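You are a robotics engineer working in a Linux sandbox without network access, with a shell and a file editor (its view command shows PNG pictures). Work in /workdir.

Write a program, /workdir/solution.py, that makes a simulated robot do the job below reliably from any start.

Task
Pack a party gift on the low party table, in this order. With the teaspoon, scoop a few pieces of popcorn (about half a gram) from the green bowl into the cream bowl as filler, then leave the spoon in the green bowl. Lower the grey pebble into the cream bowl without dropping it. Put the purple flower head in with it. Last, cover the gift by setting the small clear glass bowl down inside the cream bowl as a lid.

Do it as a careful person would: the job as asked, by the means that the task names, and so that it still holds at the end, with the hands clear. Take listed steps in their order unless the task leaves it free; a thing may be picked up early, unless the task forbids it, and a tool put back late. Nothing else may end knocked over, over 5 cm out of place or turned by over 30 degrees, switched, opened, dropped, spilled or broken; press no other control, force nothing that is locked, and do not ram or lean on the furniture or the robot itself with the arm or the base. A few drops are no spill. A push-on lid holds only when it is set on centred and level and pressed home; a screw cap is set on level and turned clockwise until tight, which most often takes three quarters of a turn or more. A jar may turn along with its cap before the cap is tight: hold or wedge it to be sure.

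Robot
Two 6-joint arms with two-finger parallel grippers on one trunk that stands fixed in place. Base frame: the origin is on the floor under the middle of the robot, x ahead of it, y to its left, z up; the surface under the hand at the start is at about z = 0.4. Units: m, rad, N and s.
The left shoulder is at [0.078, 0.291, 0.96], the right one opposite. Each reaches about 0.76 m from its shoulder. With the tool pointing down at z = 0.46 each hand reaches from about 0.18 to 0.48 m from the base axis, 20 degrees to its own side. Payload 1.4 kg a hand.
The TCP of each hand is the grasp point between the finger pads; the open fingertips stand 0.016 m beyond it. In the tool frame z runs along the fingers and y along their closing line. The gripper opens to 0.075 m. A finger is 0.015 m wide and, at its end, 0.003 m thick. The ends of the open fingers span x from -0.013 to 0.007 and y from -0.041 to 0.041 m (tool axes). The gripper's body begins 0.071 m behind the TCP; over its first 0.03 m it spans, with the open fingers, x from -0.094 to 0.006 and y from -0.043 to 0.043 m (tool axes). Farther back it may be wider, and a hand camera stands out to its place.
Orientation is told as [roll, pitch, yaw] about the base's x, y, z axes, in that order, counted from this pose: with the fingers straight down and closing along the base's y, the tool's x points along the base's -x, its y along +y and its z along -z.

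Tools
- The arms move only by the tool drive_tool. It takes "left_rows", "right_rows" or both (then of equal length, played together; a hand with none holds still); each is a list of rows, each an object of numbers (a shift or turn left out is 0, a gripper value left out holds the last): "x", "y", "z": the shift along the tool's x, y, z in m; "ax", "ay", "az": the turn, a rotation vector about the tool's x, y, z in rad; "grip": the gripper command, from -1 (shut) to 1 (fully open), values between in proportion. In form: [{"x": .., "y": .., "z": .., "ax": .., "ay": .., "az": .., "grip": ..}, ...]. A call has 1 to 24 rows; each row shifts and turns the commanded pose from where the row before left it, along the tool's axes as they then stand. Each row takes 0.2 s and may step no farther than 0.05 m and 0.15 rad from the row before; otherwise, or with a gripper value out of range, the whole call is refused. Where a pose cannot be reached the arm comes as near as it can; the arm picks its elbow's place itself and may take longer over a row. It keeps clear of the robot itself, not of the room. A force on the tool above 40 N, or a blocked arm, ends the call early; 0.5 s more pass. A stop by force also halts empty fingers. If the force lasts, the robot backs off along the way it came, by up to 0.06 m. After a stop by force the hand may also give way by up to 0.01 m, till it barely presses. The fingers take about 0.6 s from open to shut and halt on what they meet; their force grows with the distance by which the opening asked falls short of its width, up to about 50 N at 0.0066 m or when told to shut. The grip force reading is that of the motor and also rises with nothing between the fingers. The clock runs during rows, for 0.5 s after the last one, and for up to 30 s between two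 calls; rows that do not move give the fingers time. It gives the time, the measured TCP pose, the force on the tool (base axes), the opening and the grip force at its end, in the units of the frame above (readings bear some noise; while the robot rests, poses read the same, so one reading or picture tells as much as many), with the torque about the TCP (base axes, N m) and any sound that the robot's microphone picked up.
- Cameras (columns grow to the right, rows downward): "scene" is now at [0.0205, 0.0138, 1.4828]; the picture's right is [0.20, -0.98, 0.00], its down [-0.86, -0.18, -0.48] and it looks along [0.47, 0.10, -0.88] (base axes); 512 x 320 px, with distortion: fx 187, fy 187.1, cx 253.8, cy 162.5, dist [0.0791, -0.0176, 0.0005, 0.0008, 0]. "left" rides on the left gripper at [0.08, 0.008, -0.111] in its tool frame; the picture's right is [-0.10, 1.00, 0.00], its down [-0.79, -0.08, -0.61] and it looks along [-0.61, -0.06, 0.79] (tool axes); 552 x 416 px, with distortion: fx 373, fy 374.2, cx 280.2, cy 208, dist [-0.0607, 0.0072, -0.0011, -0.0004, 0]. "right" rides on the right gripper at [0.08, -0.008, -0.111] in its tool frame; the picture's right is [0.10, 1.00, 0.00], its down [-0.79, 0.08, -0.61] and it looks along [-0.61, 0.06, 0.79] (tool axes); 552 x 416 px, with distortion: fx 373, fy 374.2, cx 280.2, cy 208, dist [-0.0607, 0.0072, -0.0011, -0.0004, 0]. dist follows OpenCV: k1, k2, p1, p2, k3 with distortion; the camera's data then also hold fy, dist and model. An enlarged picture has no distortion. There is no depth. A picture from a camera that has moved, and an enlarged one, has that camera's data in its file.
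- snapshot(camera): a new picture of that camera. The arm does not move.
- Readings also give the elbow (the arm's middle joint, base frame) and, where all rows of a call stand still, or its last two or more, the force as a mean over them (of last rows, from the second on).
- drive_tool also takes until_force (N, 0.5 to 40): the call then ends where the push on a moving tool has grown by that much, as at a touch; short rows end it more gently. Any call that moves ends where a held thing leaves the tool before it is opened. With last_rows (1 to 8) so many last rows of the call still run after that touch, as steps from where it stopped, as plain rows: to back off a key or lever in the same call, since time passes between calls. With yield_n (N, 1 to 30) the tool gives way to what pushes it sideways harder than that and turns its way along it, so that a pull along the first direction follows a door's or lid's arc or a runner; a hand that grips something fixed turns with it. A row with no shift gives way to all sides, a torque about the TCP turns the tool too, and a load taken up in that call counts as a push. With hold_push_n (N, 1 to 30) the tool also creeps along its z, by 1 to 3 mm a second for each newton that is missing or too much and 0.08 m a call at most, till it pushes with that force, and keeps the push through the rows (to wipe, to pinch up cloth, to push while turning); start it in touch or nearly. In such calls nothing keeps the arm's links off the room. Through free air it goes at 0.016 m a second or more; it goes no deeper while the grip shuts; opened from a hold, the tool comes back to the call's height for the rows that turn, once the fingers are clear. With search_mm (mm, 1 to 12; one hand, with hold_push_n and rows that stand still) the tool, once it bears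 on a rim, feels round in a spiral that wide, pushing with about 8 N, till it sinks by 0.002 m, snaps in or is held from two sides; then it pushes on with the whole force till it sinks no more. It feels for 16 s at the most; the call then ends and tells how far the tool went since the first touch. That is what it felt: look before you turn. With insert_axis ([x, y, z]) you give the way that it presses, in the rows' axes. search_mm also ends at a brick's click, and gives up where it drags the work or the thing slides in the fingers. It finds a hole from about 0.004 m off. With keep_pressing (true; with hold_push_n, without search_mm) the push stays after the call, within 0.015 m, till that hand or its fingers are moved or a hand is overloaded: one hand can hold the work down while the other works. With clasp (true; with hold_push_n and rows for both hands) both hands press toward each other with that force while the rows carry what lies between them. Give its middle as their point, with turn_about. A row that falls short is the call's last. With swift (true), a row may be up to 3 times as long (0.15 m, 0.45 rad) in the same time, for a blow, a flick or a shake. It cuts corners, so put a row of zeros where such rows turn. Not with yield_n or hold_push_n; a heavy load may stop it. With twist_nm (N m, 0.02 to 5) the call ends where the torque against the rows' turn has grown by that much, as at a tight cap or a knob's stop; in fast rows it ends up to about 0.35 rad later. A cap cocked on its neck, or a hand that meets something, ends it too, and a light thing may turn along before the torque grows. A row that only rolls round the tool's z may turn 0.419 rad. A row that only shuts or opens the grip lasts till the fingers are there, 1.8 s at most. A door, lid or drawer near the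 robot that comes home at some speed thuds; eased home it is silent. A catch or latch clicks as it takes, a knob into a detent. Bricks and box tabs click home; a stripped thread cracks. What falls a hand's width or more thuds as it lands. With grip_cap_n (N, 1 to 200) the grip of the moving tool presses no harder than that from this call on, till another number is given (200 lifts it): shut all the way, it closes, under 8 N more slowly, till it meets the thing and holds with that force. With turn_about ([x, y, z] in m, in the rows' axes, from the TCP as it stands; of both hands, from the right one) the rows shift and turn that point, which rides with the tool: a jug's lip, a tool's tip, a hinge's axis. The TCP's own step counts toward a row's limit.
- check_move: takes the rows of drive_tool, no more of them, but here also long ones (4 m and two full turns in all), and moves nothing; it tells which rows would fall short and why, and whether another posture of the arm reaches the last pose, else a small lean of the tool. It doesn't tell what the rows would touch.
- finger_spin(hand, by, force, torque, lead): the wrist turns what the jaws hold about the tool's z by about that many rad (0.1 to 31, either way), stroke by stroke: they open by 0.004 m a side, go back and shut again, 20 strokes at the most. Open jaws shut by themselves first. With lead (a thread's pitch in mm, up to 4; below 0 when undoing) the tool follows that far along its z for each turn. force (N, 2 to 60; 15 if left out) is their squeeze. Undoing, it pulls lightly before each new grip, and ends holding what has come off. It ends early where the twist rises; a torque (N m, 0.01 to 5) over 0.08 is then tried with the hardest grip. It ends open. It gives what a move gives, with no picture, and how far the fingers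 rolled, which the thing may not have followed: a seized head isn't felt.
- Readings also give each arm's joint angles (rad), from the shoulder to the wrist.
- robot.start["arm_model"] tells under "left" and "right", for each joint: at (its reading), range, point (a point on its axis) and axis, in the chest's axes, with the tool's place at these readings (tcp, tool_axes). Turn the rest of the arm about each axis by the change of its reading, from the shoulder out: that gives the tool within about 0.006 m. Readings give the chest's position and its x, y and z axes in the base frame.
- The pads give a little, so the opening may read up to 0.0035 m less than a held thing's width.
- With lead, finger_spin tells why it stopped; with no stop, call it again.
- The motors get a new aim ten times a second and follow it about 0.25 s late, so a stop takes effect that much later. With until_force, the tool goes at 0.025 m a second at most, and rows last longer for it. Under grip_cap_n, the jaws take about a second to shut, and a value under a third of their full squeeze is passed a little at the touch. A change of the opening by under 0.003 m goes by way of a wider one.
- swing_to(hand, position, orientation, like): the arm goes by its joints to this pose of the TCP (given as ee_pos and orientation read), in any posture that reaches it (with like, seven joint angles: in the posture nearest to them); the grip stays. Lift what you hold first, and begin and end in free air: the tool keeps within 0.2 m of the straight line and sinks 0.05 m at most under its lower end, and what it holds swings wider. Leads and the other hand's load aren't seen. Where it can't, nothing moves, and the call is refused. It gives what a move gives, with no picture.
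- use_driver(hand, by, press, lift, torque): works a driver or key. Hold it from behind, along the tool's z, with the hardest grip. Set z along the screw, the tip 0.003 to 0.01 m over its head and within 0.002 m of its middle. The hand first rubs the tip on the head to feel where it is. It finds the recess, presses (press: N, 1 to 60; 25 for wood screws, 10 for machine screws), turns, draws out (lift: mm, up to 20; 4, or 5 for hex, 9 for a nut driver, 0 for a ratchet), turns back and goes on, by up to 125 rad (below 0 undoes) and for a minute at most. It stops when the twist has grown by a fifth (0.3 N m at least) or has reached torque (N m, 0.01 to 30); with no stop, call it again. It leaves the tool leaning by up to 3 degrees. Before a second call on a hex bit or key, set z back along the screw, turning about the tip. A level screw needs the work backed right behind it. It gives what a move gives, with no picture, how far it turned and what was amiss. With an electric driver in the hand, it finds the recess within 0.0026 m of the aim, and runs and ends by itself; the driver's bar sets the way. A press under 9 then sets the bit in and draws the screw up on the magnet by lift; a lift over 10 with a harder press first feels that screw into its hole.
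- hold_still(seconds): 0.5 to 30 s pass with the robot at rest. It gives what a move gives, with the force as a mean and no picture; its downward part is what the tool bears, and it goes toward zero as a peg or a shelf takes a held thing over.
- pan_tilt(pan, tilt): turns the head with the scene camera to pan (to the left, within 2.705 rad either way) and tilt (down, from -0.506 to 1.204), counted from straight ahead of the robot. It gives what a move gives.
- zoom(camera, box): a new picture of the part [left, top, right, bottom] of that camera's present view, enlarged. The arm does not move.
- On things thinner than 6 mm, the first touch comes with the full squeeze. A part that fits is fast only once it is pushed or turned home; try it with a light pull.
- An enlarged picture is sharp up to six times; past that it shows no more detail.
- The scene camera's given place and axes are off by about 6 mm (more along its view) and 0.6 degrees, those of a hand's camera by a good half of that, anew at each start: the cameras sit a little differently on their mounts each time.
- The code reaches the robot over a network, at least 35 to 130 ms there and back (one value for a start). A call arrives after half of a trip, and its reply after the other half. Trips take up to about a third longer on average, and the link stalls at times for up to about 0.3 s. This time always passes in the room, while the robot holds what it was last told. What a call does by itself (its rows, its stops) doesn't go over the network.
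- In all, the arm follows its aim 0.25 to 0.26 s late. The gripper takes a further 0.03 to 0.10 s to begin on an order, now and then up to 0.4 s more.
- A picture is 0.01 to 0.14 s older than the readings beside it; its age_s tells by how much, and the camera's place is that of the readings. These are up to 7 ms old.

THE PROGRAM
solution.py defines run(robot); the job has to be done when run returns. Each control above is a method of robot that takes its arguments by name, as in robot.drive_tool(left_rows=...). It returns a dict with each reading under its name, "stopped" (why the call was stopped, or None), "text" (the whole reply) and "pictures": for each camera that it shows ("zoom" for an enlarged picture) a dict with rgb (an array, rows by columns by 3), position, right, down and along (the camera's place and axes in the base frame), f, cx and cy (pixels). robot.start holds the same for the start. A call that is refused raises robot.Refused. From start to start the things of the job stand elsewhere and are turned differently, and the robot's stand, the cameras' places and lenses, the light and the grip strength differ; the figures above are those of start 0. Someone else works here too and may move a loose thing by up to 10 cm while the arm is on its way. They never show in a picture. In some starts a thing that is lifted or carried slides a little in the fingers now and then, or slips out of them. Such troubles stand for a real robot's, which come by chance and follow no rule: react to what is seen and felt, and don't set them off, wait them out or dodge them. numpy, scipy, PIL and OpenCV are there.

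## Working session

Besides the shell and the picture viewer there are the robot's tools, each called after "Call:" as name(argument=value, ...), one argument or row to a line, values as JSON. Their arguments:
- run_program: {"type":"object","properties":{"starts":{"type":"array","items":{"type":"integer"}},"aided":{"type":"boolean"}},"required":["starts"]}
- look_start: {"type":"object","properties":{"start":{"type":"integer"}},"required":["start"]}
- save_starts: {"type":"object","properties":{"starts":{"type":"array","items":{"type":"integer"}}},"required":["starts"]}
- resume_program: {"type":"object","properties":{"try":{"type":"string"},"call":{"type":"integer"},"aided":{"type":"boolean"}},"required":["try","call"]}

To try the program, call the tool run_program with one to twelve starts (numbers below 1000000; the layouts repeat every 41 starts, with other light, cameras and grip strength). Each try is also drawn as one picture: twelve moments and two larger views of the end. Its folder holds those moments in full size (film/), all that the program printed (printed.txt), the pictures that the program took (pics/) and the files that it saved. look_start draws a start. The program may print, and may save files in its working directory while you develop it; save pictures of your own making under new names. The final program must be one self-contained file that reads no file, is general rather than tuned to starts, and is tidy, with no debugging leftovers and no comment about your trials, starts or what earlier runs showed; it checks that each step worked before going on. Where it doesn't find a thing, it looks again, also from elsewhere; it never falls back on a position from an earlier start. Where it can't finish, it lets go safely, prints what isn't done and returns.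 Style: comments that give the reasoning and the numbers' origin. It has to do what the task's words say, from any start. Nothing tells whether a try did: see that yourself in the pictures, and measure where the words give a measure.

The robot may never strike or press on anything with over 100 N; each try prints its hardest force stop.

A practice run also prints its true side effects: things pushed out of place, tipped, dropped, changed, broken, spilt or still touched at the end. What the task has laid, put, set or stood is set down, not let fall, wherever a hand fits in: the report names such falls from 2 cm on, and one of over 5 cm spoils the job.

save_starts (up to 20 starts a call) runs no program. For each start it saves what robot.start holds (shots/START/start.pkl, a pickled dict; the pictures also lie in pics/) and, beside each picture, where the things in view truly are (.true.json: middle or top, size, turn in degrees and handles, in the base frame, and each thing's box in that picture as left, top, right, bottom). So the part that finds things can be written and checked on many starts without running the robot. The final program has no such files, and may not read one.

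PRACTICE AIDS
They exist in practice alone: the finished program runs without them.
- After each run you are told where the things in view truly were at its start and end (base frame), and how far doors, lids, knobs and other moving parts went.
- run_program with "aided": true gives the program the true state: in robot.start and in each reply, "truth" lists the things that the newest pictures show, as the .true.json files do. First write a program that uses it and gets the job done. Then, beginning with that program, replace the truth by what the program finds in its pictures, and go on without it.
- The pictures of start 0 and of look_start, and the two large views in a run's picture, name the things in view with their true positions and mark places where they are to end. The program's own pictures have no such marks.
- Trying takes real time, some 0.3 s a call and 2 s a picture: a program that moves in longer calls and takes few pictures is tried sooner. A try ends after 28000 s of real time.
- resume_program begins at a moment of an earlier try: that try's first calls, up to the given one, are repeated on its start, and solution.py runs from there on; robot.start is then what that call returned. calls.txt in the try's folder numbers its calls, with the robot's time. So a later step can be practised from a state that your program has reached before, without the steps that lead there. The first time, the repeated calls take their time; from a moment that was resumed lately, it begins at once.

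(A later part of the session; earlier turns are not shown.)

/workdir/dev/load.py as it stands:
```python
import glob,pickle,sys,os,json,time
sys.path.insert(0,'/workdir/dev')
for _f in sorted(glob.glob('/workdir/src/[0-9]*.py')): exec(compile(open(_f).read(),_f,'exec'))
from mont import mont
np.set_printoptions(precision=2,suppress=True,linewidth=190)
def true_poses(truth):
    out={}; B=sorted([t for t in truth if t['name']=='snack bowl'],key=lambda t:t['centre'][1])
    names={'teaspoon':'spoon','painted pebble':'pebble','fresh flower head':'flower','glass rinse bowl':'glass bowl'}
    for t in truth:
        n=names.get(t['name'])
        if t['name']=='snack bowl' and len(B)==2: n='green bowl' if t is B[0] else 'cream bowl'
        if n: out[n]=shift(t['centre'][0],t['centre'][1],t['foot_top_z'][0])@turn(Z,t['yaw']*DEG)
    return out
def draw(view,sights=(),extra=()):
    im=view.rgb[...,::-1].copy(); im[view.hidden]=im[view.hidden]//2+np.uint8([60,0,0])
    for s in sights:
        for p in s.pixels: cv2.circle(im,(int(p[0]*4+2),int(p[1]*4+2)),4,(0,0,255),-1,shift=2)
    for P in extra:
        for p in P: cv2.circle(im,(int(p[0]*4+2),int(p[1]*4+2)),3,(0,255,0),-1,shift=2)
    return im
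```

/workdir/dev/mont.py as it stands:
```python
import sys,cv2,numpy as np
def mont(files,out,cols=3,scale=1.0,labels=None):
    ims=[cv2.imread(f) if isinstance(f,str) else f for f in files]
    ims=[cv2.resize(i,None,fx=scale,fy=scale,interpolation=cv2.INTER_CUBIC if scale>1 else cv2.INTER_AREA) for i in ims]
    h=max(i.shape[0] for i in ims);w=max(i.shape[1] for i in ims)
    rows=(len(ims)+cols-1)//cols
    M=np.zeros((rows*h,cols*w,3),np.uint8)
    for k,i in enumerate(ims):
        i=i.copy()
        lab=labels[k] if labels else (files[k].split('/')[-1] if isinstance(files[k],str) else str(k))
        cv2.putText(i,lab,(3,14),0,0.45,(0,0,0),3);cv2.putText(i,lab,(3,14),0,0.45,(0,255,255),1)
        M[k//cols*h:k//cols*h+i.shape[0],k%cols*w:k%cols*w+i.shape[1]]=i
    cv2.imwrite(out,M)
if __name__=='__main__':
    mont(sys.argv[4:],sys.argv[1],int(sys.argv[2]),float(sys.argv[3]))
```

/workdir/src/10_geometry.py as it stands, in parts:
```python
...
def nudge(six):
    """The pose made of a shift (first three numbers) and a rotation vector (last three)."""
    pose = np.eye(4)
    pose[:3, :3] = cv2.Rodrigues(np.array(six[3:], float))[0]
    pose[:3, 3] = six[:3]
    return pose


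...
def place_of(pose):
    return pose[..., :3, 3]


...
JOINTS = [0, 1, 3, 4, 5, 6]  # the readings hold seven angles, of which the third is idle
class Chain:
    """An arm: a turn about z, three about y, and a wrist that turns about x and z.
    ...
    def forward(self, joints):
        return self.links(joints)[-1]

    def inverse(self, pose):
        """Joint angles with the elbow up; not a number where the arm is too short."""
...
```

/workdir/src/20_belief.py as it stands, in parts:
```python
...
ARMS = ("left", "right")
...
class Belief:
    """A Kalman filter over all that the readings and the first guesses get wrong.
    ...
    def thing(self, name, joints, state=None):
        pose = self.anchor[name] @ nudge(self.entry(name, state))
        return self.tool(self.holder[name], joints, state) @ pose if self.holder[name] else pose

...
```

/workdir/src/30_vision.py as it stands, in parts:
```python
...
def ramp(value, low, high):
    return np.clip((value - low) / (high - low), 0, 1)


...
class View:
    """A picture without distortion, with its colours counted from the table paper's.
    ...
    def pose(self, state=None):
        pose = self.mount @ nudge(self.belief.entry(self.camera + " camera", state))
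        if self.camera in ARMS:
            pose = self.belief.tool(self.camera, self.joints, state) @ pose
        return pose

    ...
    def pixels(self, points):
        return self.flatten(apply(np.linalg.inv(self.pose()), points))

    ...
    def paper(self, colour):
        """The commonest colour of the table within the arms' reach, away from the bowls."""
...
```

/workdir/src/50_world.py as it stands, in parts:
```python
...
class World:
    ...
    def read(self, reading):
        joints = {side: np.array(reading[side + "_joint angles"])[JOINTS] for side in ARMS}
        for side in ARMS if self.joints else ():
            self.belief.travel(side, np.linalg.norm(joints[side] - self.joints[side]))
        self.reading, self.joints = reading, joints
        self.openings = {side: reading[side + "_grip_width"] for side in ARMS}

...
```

View /tmp/m.png

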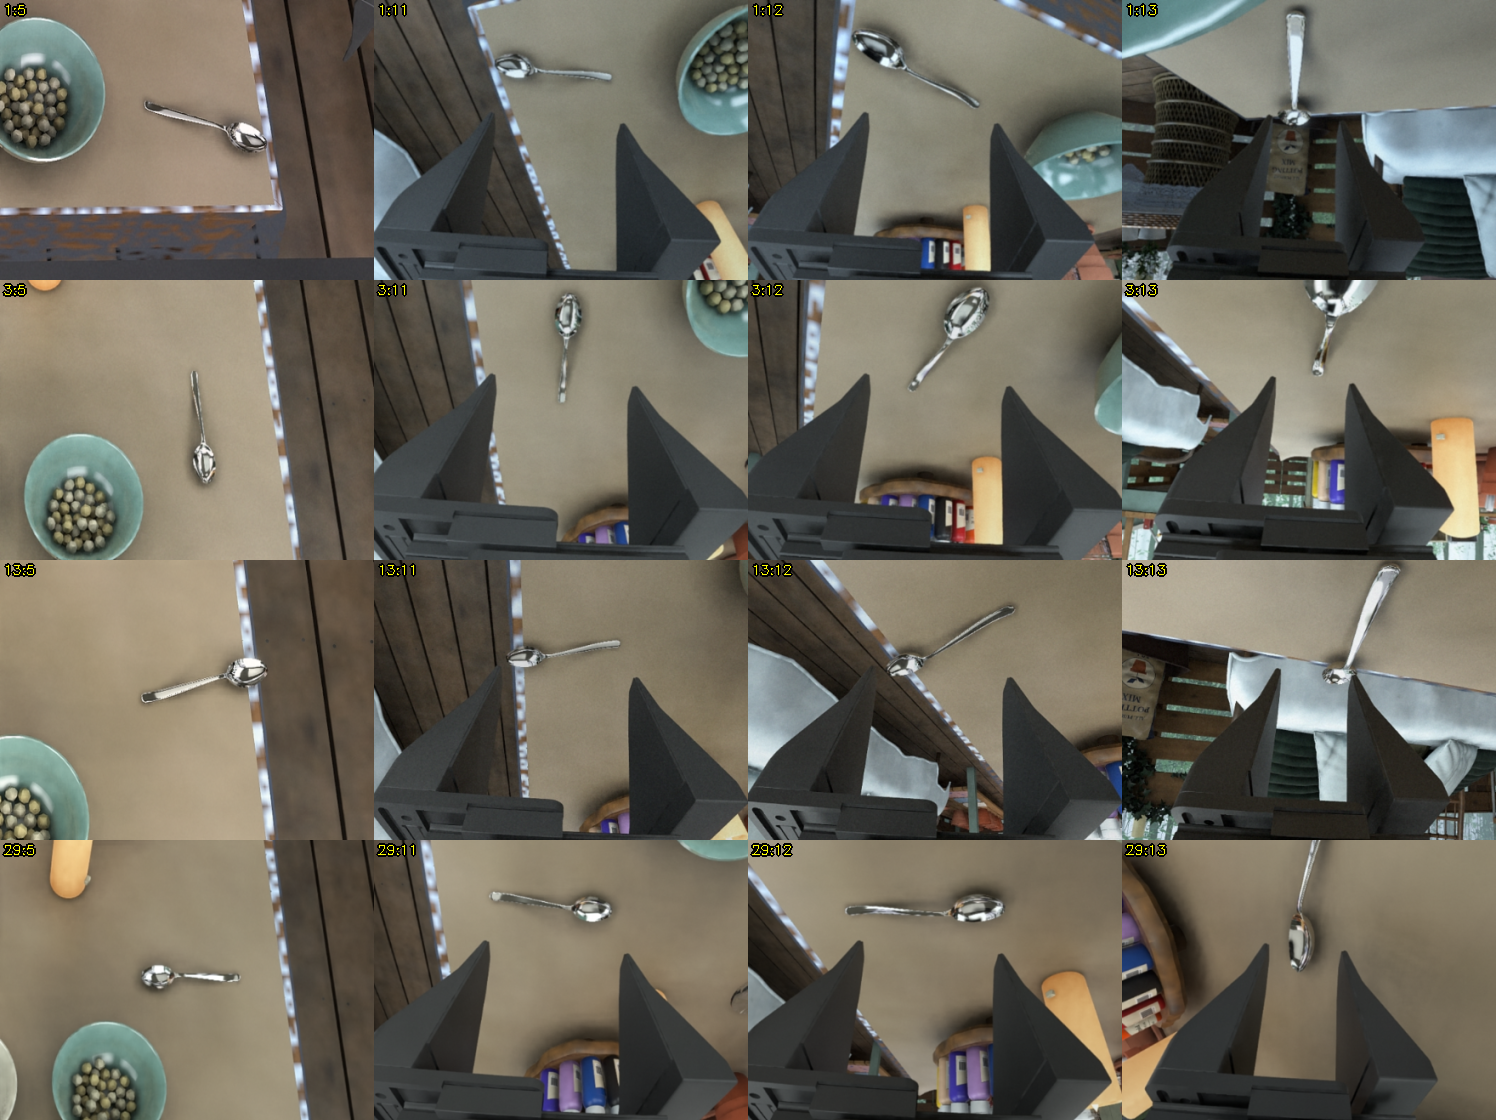

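```bash
cd /workdir && cat >> dev/load.py <<'E'
_C={}
def load(run):
    f=run if '/' in run else glob.glob(f'/workdir/runs/*{run}')[-1]
    if f not in _C:
        _C.clear(); st,R=pickle.load(open(f+'/log.pkl','rb')); _C[f]=(st,R,{s:Chain(st,s) for s in ARMS})
    return _C[f]
def view_of(run,i):
    st,R,ch=load(run); r=R[i]; b=Belief(ch); b.mean=r['mean'].copy(); b.cov=np.float64(r['cov']); b.anchor=dict(r['anchor']); b.holder=dict(r['holder'])
    v=View(r['pic'],r['cam'],r['mounts'][r['cam']],r['joints'],r['openings'],b); v.rec=r; return v
def grey(m,lo,hi): return cv2.cvtColor(np.uint8(255*ramp(np.nan_to_num(m),lo,hi)),cv2.COLOR_GRAY2BGR)
def crop(im,c,h,out=300):
    M=np.float32([[out/2/h,0,out/2-c[0]*out/2/h],[0,out/2/h,out/2-c[1]*out/2/h]]); return cv2.warpAffine(im,M,(out,out),flags=cv2.INTER_LINEAR)
E
cat > /tmp/a.py <<'E'
exec(open('/workdir/dev/load.py').read())
ims=[];lab=[]
for s,i,n in ((1,2,'spoon'),(3,12,'spoon'),(13,12,'spoon'),(8,11,'spoon'),(22,12,'spoon')):
    v=view_of(f'008_start{s}',i); p=place_of(v.belief.thing(n,v.joints)); c=v.pixels(p[None])[0]; h=0.09*v.focal/np.linalg.norm(p-place_of(v.pose()))
    g=cv2.GaussianBlur(v.light,(0,0),1.5); tex=np.sqrt(cv2.GaussianBlur((v.light-g)**2,(0,0),1.))
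    for m in (v.rgb[...,::-1],grey(v.blue,-.1,.5),grey(v.light,-1,1),grey(tex,0,.15),grey(v.green,-.1,.1)): ims.append(crop(np.ascontiguousarray(m),c,h,280)); lab.append(f'{s}:{i}')
mont(ims,'/tmp/m.png',5,1,lab)
E
python3 /tmp/a.py
```

```text
(no output)
```

View /tmp/m.png

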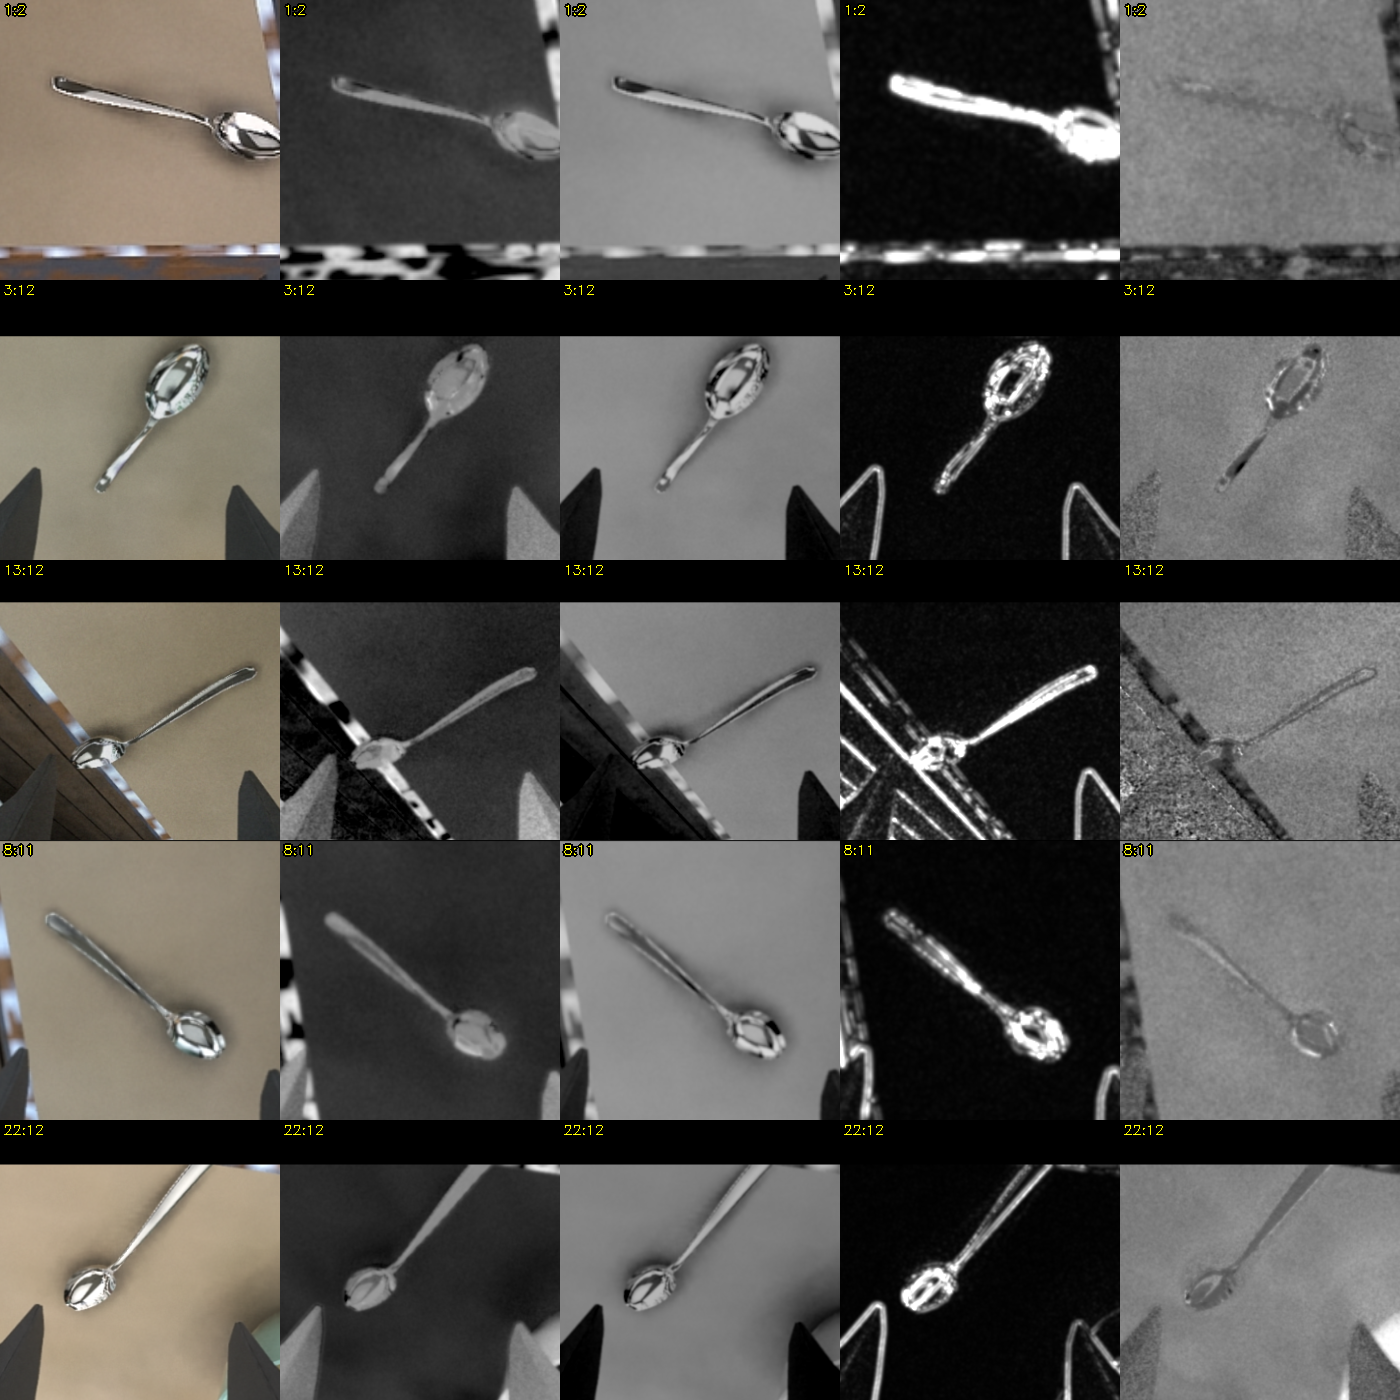

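```bash
cd /workdir && grep -h "PIC" runs/007_start0/log.txt | awk '{printf "%s:%s:%s%s ",$3,$4,$5,$6}'; cat > /tmp/a.py <<'E'
exec(open('/workdir/dev/load.py').read())
ims=[];lab=[]
for s,i,n,z in (('008_start1',4,'pebble',.09),('008_start3',22,'pebble',.09),('007_start0',24,'glass bowl',.09),('007_start7',25,'glass bowl',.09),('008_start8',16,'green bowl',.07)):
    v=view_of(s,i); p=place_of(v.belief.thing(n,v.joints))+[0,0,.02]; c=v.pixels(p[None])[0]; h=z*v.focal/np.linalg.norm(p-place_of(v.pose()))
    g=cv2.GaussianBlur(v.light,(0,0),1.5); tex=np.sqrt(cv2.GaussianBlur((v.light-g)**2,(0,0),1.))
    for m in (v.rgb[...,::-1],grey(v.blue,-.1,.5),grey(v.light,-1,1),grey(tex,0,.1),grey(v.green,-.1,.1)): ims.append(crop(np.ascontiguousarray(m),c,h,280)); lab.append(f'{s}:{i}')
mont(ims,'/tmp/m.png',5,1,lab)
E
python3 /tmp/a.py
```

```text
0:scene: 1:scene:survey 2:scene:survey 3:scene:survey 4:left:survey 5:left:survey 6:left:survey 7:left:flower 8:left:flower 9:left:flower 10:left:flower 11:left:flower 12:left:flower 13:left:flower 14:left:flower 15:left:flower 16:left:flower 17:left:pebble 18:left:pebble 19:left:pebble 20:left:pebble 21:left:pebble 22:left:pebble 23:left:pebble 24:left:glass 25:left:glass 26:left:glass 27:left:glass 28:left:glass 29:left:glass 30:scene:glass 31:scene:glass 32:left:glass 33:scene:glass 
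```

View /tmp/m.png

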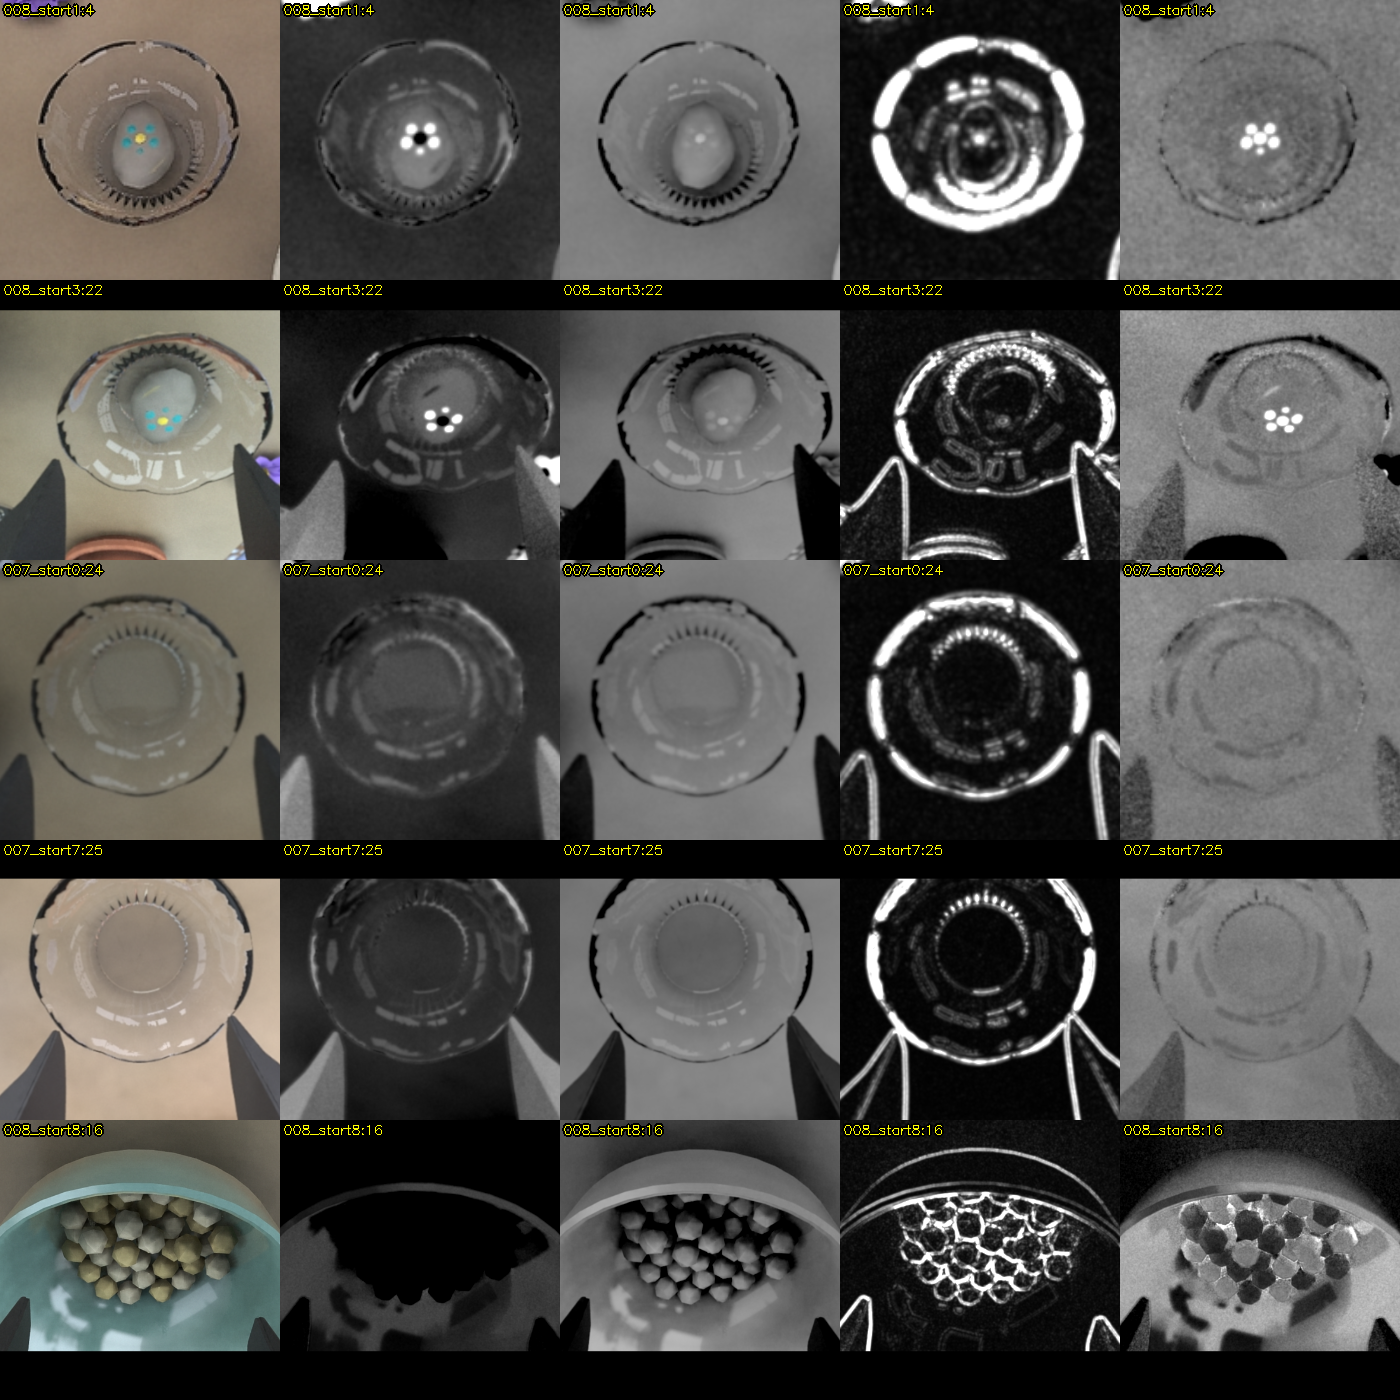

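```bash
cd /workdir && grep -v ODD runs/007_start7/log.txt | awk '$1>106 && $1<121' | cut -c1-150; cat > /tmp/a.py <<'E'
exec(open('/workdir/dev/load.py').read())
np.set_printoptions(precision=1,suppress=True,linewidth=190)
D={}
for s in (1,3,8,11,13,22,29):
    st,R,ch=load(f'008_start{s}'); drv=pickle.load(open(f'/workdir/runs/008_start{s}/drv.pkl','rb'))
    for side in ARMS:
        c=ch[side]; q=np.array(st[side+'_joint angles'])[JOINTS]; P=c.forward(q); qc=q; out=[]
        for a,j,r in drv:
            rows=a.get(side+'_rows')
            if not rows or 'x' not in rows[0]: continue
            tr=[qc]
            for row in rows: P=P@nudge([row[k] for k in ('x','y','z','ax','ay','az')]); tr.append(c.inverse(P))
            qc=tr[-1]; out.append((np.array(tr),j[side]))
        D[s,side]=out
pickle.dump(D,open('/tmp/D.pkl','wb'))
for s in (3,11):
  print(s)
  for tr,q in D[s,'left'][:22]: print('last step',(tr[-1]-tr[-2]).round(3)*1e3,' q-cmd',(q-tr[-1])*1e3)
E
python3 /tmp/a.py
```

```text
 106.8 l   n2 at [447.  326.2 447.9] err [1.3 1.4 0.8] dq [-2 -2  0 -1  2 -3] F [-4.7 -1.2  7.6] w 74.5
 108.2 l   n4 at [443.7 323.5 418.6] err [-2.  -1.4 -0.4] dq [ 3  0  3  3 -1 -1] F [-2.9  0.9  3. ] w 74.5
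 109.1 l   n1 at [446.9 326.2 419.2] err [1.2 1.4 0.2] dq [-4  0 -2 -1 -1  3] F [-1.2 -1.1  2.9] w 74.5
 109.9 l   n1 at [442.  324.1 418.1] err [-3.6 -0.7 -0.8] dq [ 1  2 -1 13 -1 -1] F [-3.1 -0.5  4.7] w 74.5
 110.7 l   n1 at [447.  324.4 419.9] err [ 1.3 -0.5  0.8] dq [ 1 -3  3 -4 -1  1] F [ 3.   0.2 -7.4] w 74.5
 116.1 l grip 0 cap 4 -> 0.0 18.2
 116.1 PIC 14 left flower
 116.1 (array([448., 325., 406.]), -168.0, 0)
 117.3 l   n2 at [450.4 323.8 452.7] err [1.8 0.1 0.9] dq [  0  -3   6 -13   0   0] F [ 3.2  0.1 -6.9] w 0.0
 117.3 PIC 15 left flower
 117.3 (array([448., 325., 406.]), -168.0, 0)
 118.9 l   n4 at [446.7 322.8 423.7] err [-3.7 -1.  -1. ] dq [ 0  0 10 -4 -4  2] F [-2.6 -0.1  4.5] w 0.0
 120.2 l grip 75 cap 200 -> 74.5 0.0
3
last step [-93.   9.  11. -18.   0. -43.]  q-cmd [ -3.6 -14.7   0.5   1.2   2.6  -4.6]
last step [ 85.  35. -61.  25.  -0.   2.]  q-cmd [  1.3 -20.1  13.6  -3.5  -3.7  11.5]
last step [  14.    1.   80. -139.   18.   46.]  q-cmd [-2.7 11.7 -4.1  8.9 -5.  -6.2]
last step [ -65.   34. -108.  111.  -16.  -32.]  q-cmd [ -3.6 -39.9  73.4 -32.8   8.6  -2.3]
last step [  -3.   -3.   87. -139.  -10.  -35.]  q-cmd [  2.4  21.2 -15.7  15.7   4.5   1.5]
last step [ -3. -30.  47. -16.  -0.  -3.]  q-cmd [ 4.5 14.2 -4.8  9.2  5.4  9.1]
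last step [ 24.  40. -19.  -3.  15.  19.]  q-cmd [ -5.3 -22.2  14.1   0.3   2.8  -1.1]
last step [-16.   4. -19.  33. -21. -19.]  q-cmd [  2.2 -14.6  11.8  -2.2   2.5   3.6]
last step [-12. -40.  24. -19.  16.  -7.]  q-cmd [ 3.6 18.2 -0.2  0.9 -1.2  3.3]
last step [ 12.  35. -51.  42. -15.  15.]  q-cmd [ -2.9 -16.2  11.3 -10.7   4.3  -1.6]
last step [  6.   9.  11. -11.  17.   3.]  q-cmd [ -2.3 -11.7   0.7  -4.7  -5.9  -2.1]
last step [  2. -30. -11.  19.  -0.   2.]  q-cmd [-1.8 12.5  6.8  5.1 -0.8 -6.6]
last step [  1. -33.  44. -20.  -2.   3.]  q-cmd [-1.8 16.6 -5.9  6.9  6.4 -6.4]
last step [ -6.  36. -41.  10.  -2.  -6.]  q-cmd [  4.8 -12.1   0.1  -0.2   6.1   5.7]
last step [  0.   6. -32.  28.   0.  -2.]  q-cmd [  2.8 -10.2  -3.8   3.    4.1   1.8]
last step [ 55. -27.  -6. 102.  17.  44.]  q-cmd [-3.  19.9 -8.   0.5 -3.7 -5.8]
last step [  13.   16.   49. -112.   34.   98.]  q-cmd [ -7.5 -10.3 -13.1  15.3  -7.5  -6.8]
last step [ -0.  73. -78.  -2.  -0.  -0.]  q-cmd [-0.6 -4.4  3.1  1.2  3.5  0.4]
last step [-83. -33.  -2.  85. -16. -30.]  q-cmd [ 5.  19.6 -4.9 -1.5  3.9  6. ]
11
last step [-86. -28.  76. -46.   0. -14.]  q-cmd [ 5.3 12.1 -3.6  1.4  2.5  9.3]
last step [ 89.  26. -39.  13.  -0.   1.]  q-cmd [ -9.7 -22.3  15.3  -7.5  -4.8  -3.8]
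last step [  18.   16.   69. -151.   22.   56.]  q-cmd [ -8.6 -15.3   3.1   0.4  -4.1  -8.8]
last step [-87.   9. -59.  94. -17. -38.]  q-cmd [  0.  -13.9   4.9  -0.2  -0.4   4.3]
last step [ -0.   6. -12.   0.  -0.  -0.]  q-cmd [ -2.5 -18.4   5.3   3.5  -5.7  -1.8]
last step [  0. -31.  44. -13.   0.   0.]  q-cmd [-2.6 13.8 -4.   4.6 -5.7 -1.8]
last step [-15.  29. -39.  28. -12. -16.]  q-cmd [  5.  -13.9   8.   -9.3   5.5   9.4]
last step [ 20.  15.   0. -18.  13.  20.]  q-cmd [ -6.2 -10.8   2.8   8.5  -6.2  -3.5]
last step [ -7. -18.  48. -33.  -2.  -6.]  q-cmd [ 1.6 10.6 -7.8  9.9  1.7  3.4]
last step [ 18.  24. -41.  20.   6.  18.]  q-cmd [ -3.6 -16.4   9.3 -11.8  -2.5  -4.6]
last step [-23. -14.   7.   7.  -9. -22.]  q-cmd [ 2.9 16.9 -3.3 -7.9  6.7  5.5]
last step [  8. -16.  17.  -4.   2.   7.]  q-cmd [-6.2 16.3 -2.8  4.1 -6.1 -8.6]
last step [  0.  26.  20. -26.   3.   4.]  q-cmd [-6.3 -6.4 -3.8 -0.3 -8.6 -7.2]
last step [-12.  29. -62.  37.   1. -15.]  q-cmd [  0.2 -14.9  10.8 -16.2  -7.7   1.1]
last step [-14.   2.   5.  -4.  -5. -13.]  q-cmd [ 4.5 -9.7 -2.6 -5.6  6.8  9.7]
last step [ 43.  -3. -75. 128. -11. -29.]  q-cmd [ -2.4  -2.6  25.6 -22.2   1.8   5. ]
last step [   8.   19.   68. -153.   20.   53.]  q-cmd [-4.  -8.9 -7.9  7.9 -5.5 -2.4]
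last step [ -0.  73. -77.  -3.  -0.  -0.]  q-cmd [ -3.8 -14.9   5.2  11.2  -3.7  -3.1]
last step [-84. -33.  -0.  84. -15. -30.]  q-cmd [ -6.7  14.8   6.3 -17.    2.7  -8.4]
```

```bash
cd /workdir && cat > /tmp/a.py <<'E'
exec(open('/workdir/dev/load.py').read())
np.set_printoptions(precision=1,suppress=True,linewidth=190)
D=pickle.load(open('/tmp/D.pkl','rb'))
def sim(out,j,L):
    q=out[0][0][0][j]; res=[]
    for tr,qm in out:
        for c in tr[:,j]:
            if np.isfinite(c): q=np.clip(q,c-L,c+L)
        res.append(qm[j]-q); q=qm[j]
    return np.array(res)
for k,out in D.items():
    Ls=[];rs=[];bs=[]
    for j in range(6):
        c=[(np.median(abs(sim(out,j,L)-np.median(sim(out,j,L))))+np.mean(np.minimum(abs(sim(out,j,L)),.008)),L) for L in np.arange(0,.025,.0005)]
        L=min(c)[1]; r=sim(out,j,L); Ls.append(L); rs.append(1.48*np.median(abs(r))); bs.append(np.median(r))
    print(k,len(out),'L',np.array(Ls)*1e3,'res',np.array(rs)*1e3,'bias',np.array(bs)*1e3)
E
python3 /tmp/a.py
```

```text
(1, 'left') 19 L [ 3.  15.   6.5  3.   7.   4.5] res [1.1 4.6 9.  7.4 2.8 1.2] bias [ 0.2  1.5  4.7 -1.8  0.  -0.1]
(1, 'right') 10 L [ 4.  12.5  2.   3.   5.5  3. ] res [2.7 2.4 4.4 5.5 3.9 2.3] bias [-0.1  1.   2.1 -2.6 -0.2  1. ]
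(3, 'left') 19 L [ 3.  15.  10.   0.5  4.5  3.5] res [1.8 6.7 8.4 5.2 2.  3.6] bias [ 0.1  2.9  1.3  0.7 -0.2 -1.7]
(3, 'right') 10 L [ 2.5 16.5  9.   4.   3.   4.5] res [1.9 9.5 5.3 3.8 2.4 3.9] bias [ 1.3  4.7 -2.   0.   0.6  0.1]
(8, 'left') 19 L [ 4.5 18.  12.5  8.   7.   5.5] res [2.9 3.9 6.1 5.7 2.  4.1] bias [ 1.9  0.2  2.2 -0.5  0.7  2.3]
(8, 'right') 10 L [ 2.  11.5  0.5  6.   6.   6.5] res [2.6 2.  4.1 4.2 2.2 2.7] bias [ 0.7  1.2 -1.4  1.4 -0.7  1.4]
(11, 'left') 19 L [ 4.  15.   4.5  7.5  4.   4. ] res [2.3 2.9 2.7 5.9 3.1 2.4] bias [-1.1  0.1  1.2 -3.4 -1.7  0.3]
(11, 'right') 11 L [ 4.5 12.5  4.5  6.5  3.5  5. ] res [0.9 1.7 5.6 3.3 1.2 2.9] bias [ 0.   0.9  3.2 -1.5  0.2  0.6]
(13, 'left') 19 L [ 4.5 11.5  2.   6.   6.   4. ] res [ 4.7  4.1 10.1  6.8  2.2  3. ] bias [-3.2  0.1  2.3 -2.5 -0.1 -1.5]
(13, 'right') 10 L [ 4.  15.5  0.5  3.5  7.   6.5] res [3.4 4.8 8.5 8.4 2.7 3.9] bias [-0.7  1.   0.9  0.9 -0.9 -1.3]
(22, 'left') 19 L [ 3.5 11.   7.5  5.   6.   4. ] res [1.3 5.1 4.9 6.9 2.  2. ] bias [ 0.8  2.9 -2.8  1.5  0.   0.5]
(22, 'right') 10 L [ 4.  11.   5.   3.5  4.   4.5] res [2.9 3.6 7.4 4.6 3.  2.8] bias [ 1.8  0.9 -4.  -0.1 -0.7  0.2]
(29, 'left') 19 L [ 2.5 13.   6.   2.   8.5  3. ] res [3.2 5.5 4.2 4.5 2.7 4.8] bias [ 2.   3.7  2.7 -0.4 -0.3  1.6]
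(29, 'right') 11 L [ 3.  13.5  3.5  1.   2.5  4. ] res [2.1 3.  3.9 3.5 1.2 4.6] bias [ 1.4 -0.  -0.4  1.1  0.   3.1]
```

```bash
cd /workdir && cat > /tmp/a.py <<'E'
exec(open('/workdir/dev/load.py').read())
for s in (1,8,13):
    st,R,ch=load(f'008_start{s}'); o=''
    for i in range(1,len(R)):
        v=view_of(f'008_start{s}',i)
        red, green, blue = cv2.split(np.log(cv2.GaussianBlur(np.float32(v.rgb), (0, 0), 0.7) + 4))
        p=v.paper(np.dstack([blue - red, green - (red + blue) / 2, green]))
        fing=green[380:,200:400].mean()
        o+=f"{i}{R[i]['cam'][0]} {p[0]:.2f} {p[1]:.2f} {p[2]:.2f}|{fing:.1f}  " if R[i]['cam']!='scene' else f"{i}s {p[0]:.2f} {p[1]:.2f} {p[2]:.2f}  "
    print(s,o)
E
python3 /tmp/a.py 2>&1 | grep -v -i warn
```

```text
  fing=green[380:,200:400].mean()
  ret = ret.dtype.type(ret / rcount)
1 1s -0.28 0.01 4.84  2s -0.29 0.01 4.83  3s -0.29 0.01 4.84  4s -0.28 0.01 4.85  5s -0.28 0.01 4.89  6s -0.28 0.01 4.85  7s -0.28 0.00 4.86  8s -0.29 0.01 4.83  9r -0.14 0.05 4.85|4.0  10r -0.16 0.05 4.79|3.8  11r -0.16 0.05 4.77|4.2  12r -0.16 0.05 4.89|4.1  13r -0.06 0.04 4.91|3.4  14r -0.15 0.05 4.85|4.2  15r -0.16 0.05 4.83|3.9  16r -0.14 0.06 4.58|4.9  17l -0.23 0.02 4.82|3.9  18l -0.24 0.02 4.86|3.4  19l -0.22 0.02 5.01|4.2  20l -0.22 0.02 4.99|4.0  21l -0.21 0.02 4.95|4.2  22l -0.18 0.02 4.87|3.8  23l -0.25 0.02 4.89|3.6  
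8 1s -0.26 0.03 4.82  2s -0.26 0.03 4.83  3s -0.26 0.03 4.82  4s -0.26 0.03 4.85  5s -0.26 0.03 4.84  6s -0.26 0.03 4.85  7s -0.26 0.03 4.86  8s -0.26 0.03 4.82  9r -0.19 0.03 4.95|4.1  10r -0.21 0.03 4.85|3.6  11r -0.20 0.03 4.86|4.1  12r -0.21 0.03 4.79|3.8  13r 0.12 0.14 4.64|3.8  14r -0.21 0.03 4.82|4.0  15r -0.21 0.03 4.89|3.9  16r 0.23 0.13 4.98|5.1  17l -0.26 0.02 4.71|4.0  18l -0.28 0.02 4.69|3.3  19l -0.26 0.02 4.72|4.1  20l -0.27 0.02 4.77|4.0  21l -0.26 0.02 4.74|4.1  22l -0.28 0.02 4.63|3.9  23l -0.23 0.02 4.73|3.4  
13 1s -0.29 0.05 5.01  2s -0.29 0.05 5.02  3s -0.30 0.05 5.00  4s -0.29 0.04 5.02  5s -0.29 0.05 5.04  6s -0.29 0.04 5.02  7s -0.29 0.04 5.03  8s -0.29 0.05 4.96  9r -0.27 0.05 4.95|4.2  10r -0.25 0.05 5.06|4.1  11r -0.25 0.05 4.84|4.2  12r -0.25 0.05 4.89|3.8  13r -0.18 0.04 5.04|3.6  14r -0.28 0.05 4.87|4.2  15r -0.25 0.05 4.95|4.0  16r 0.19 0.14 5.04|5.2  17l -0.32 0.04 5.00|4.0  18l -0.35 0.04 5.05|3.6  19l -0.32 0.04 5.04|4.4  20l -0.33 0.04 4.98|4.1  21l -0.33 0.04 5.00|4.2  22l -0.33 0.04 5.05|4.0  23l -0.36 0.04 5.06|3.7  
```

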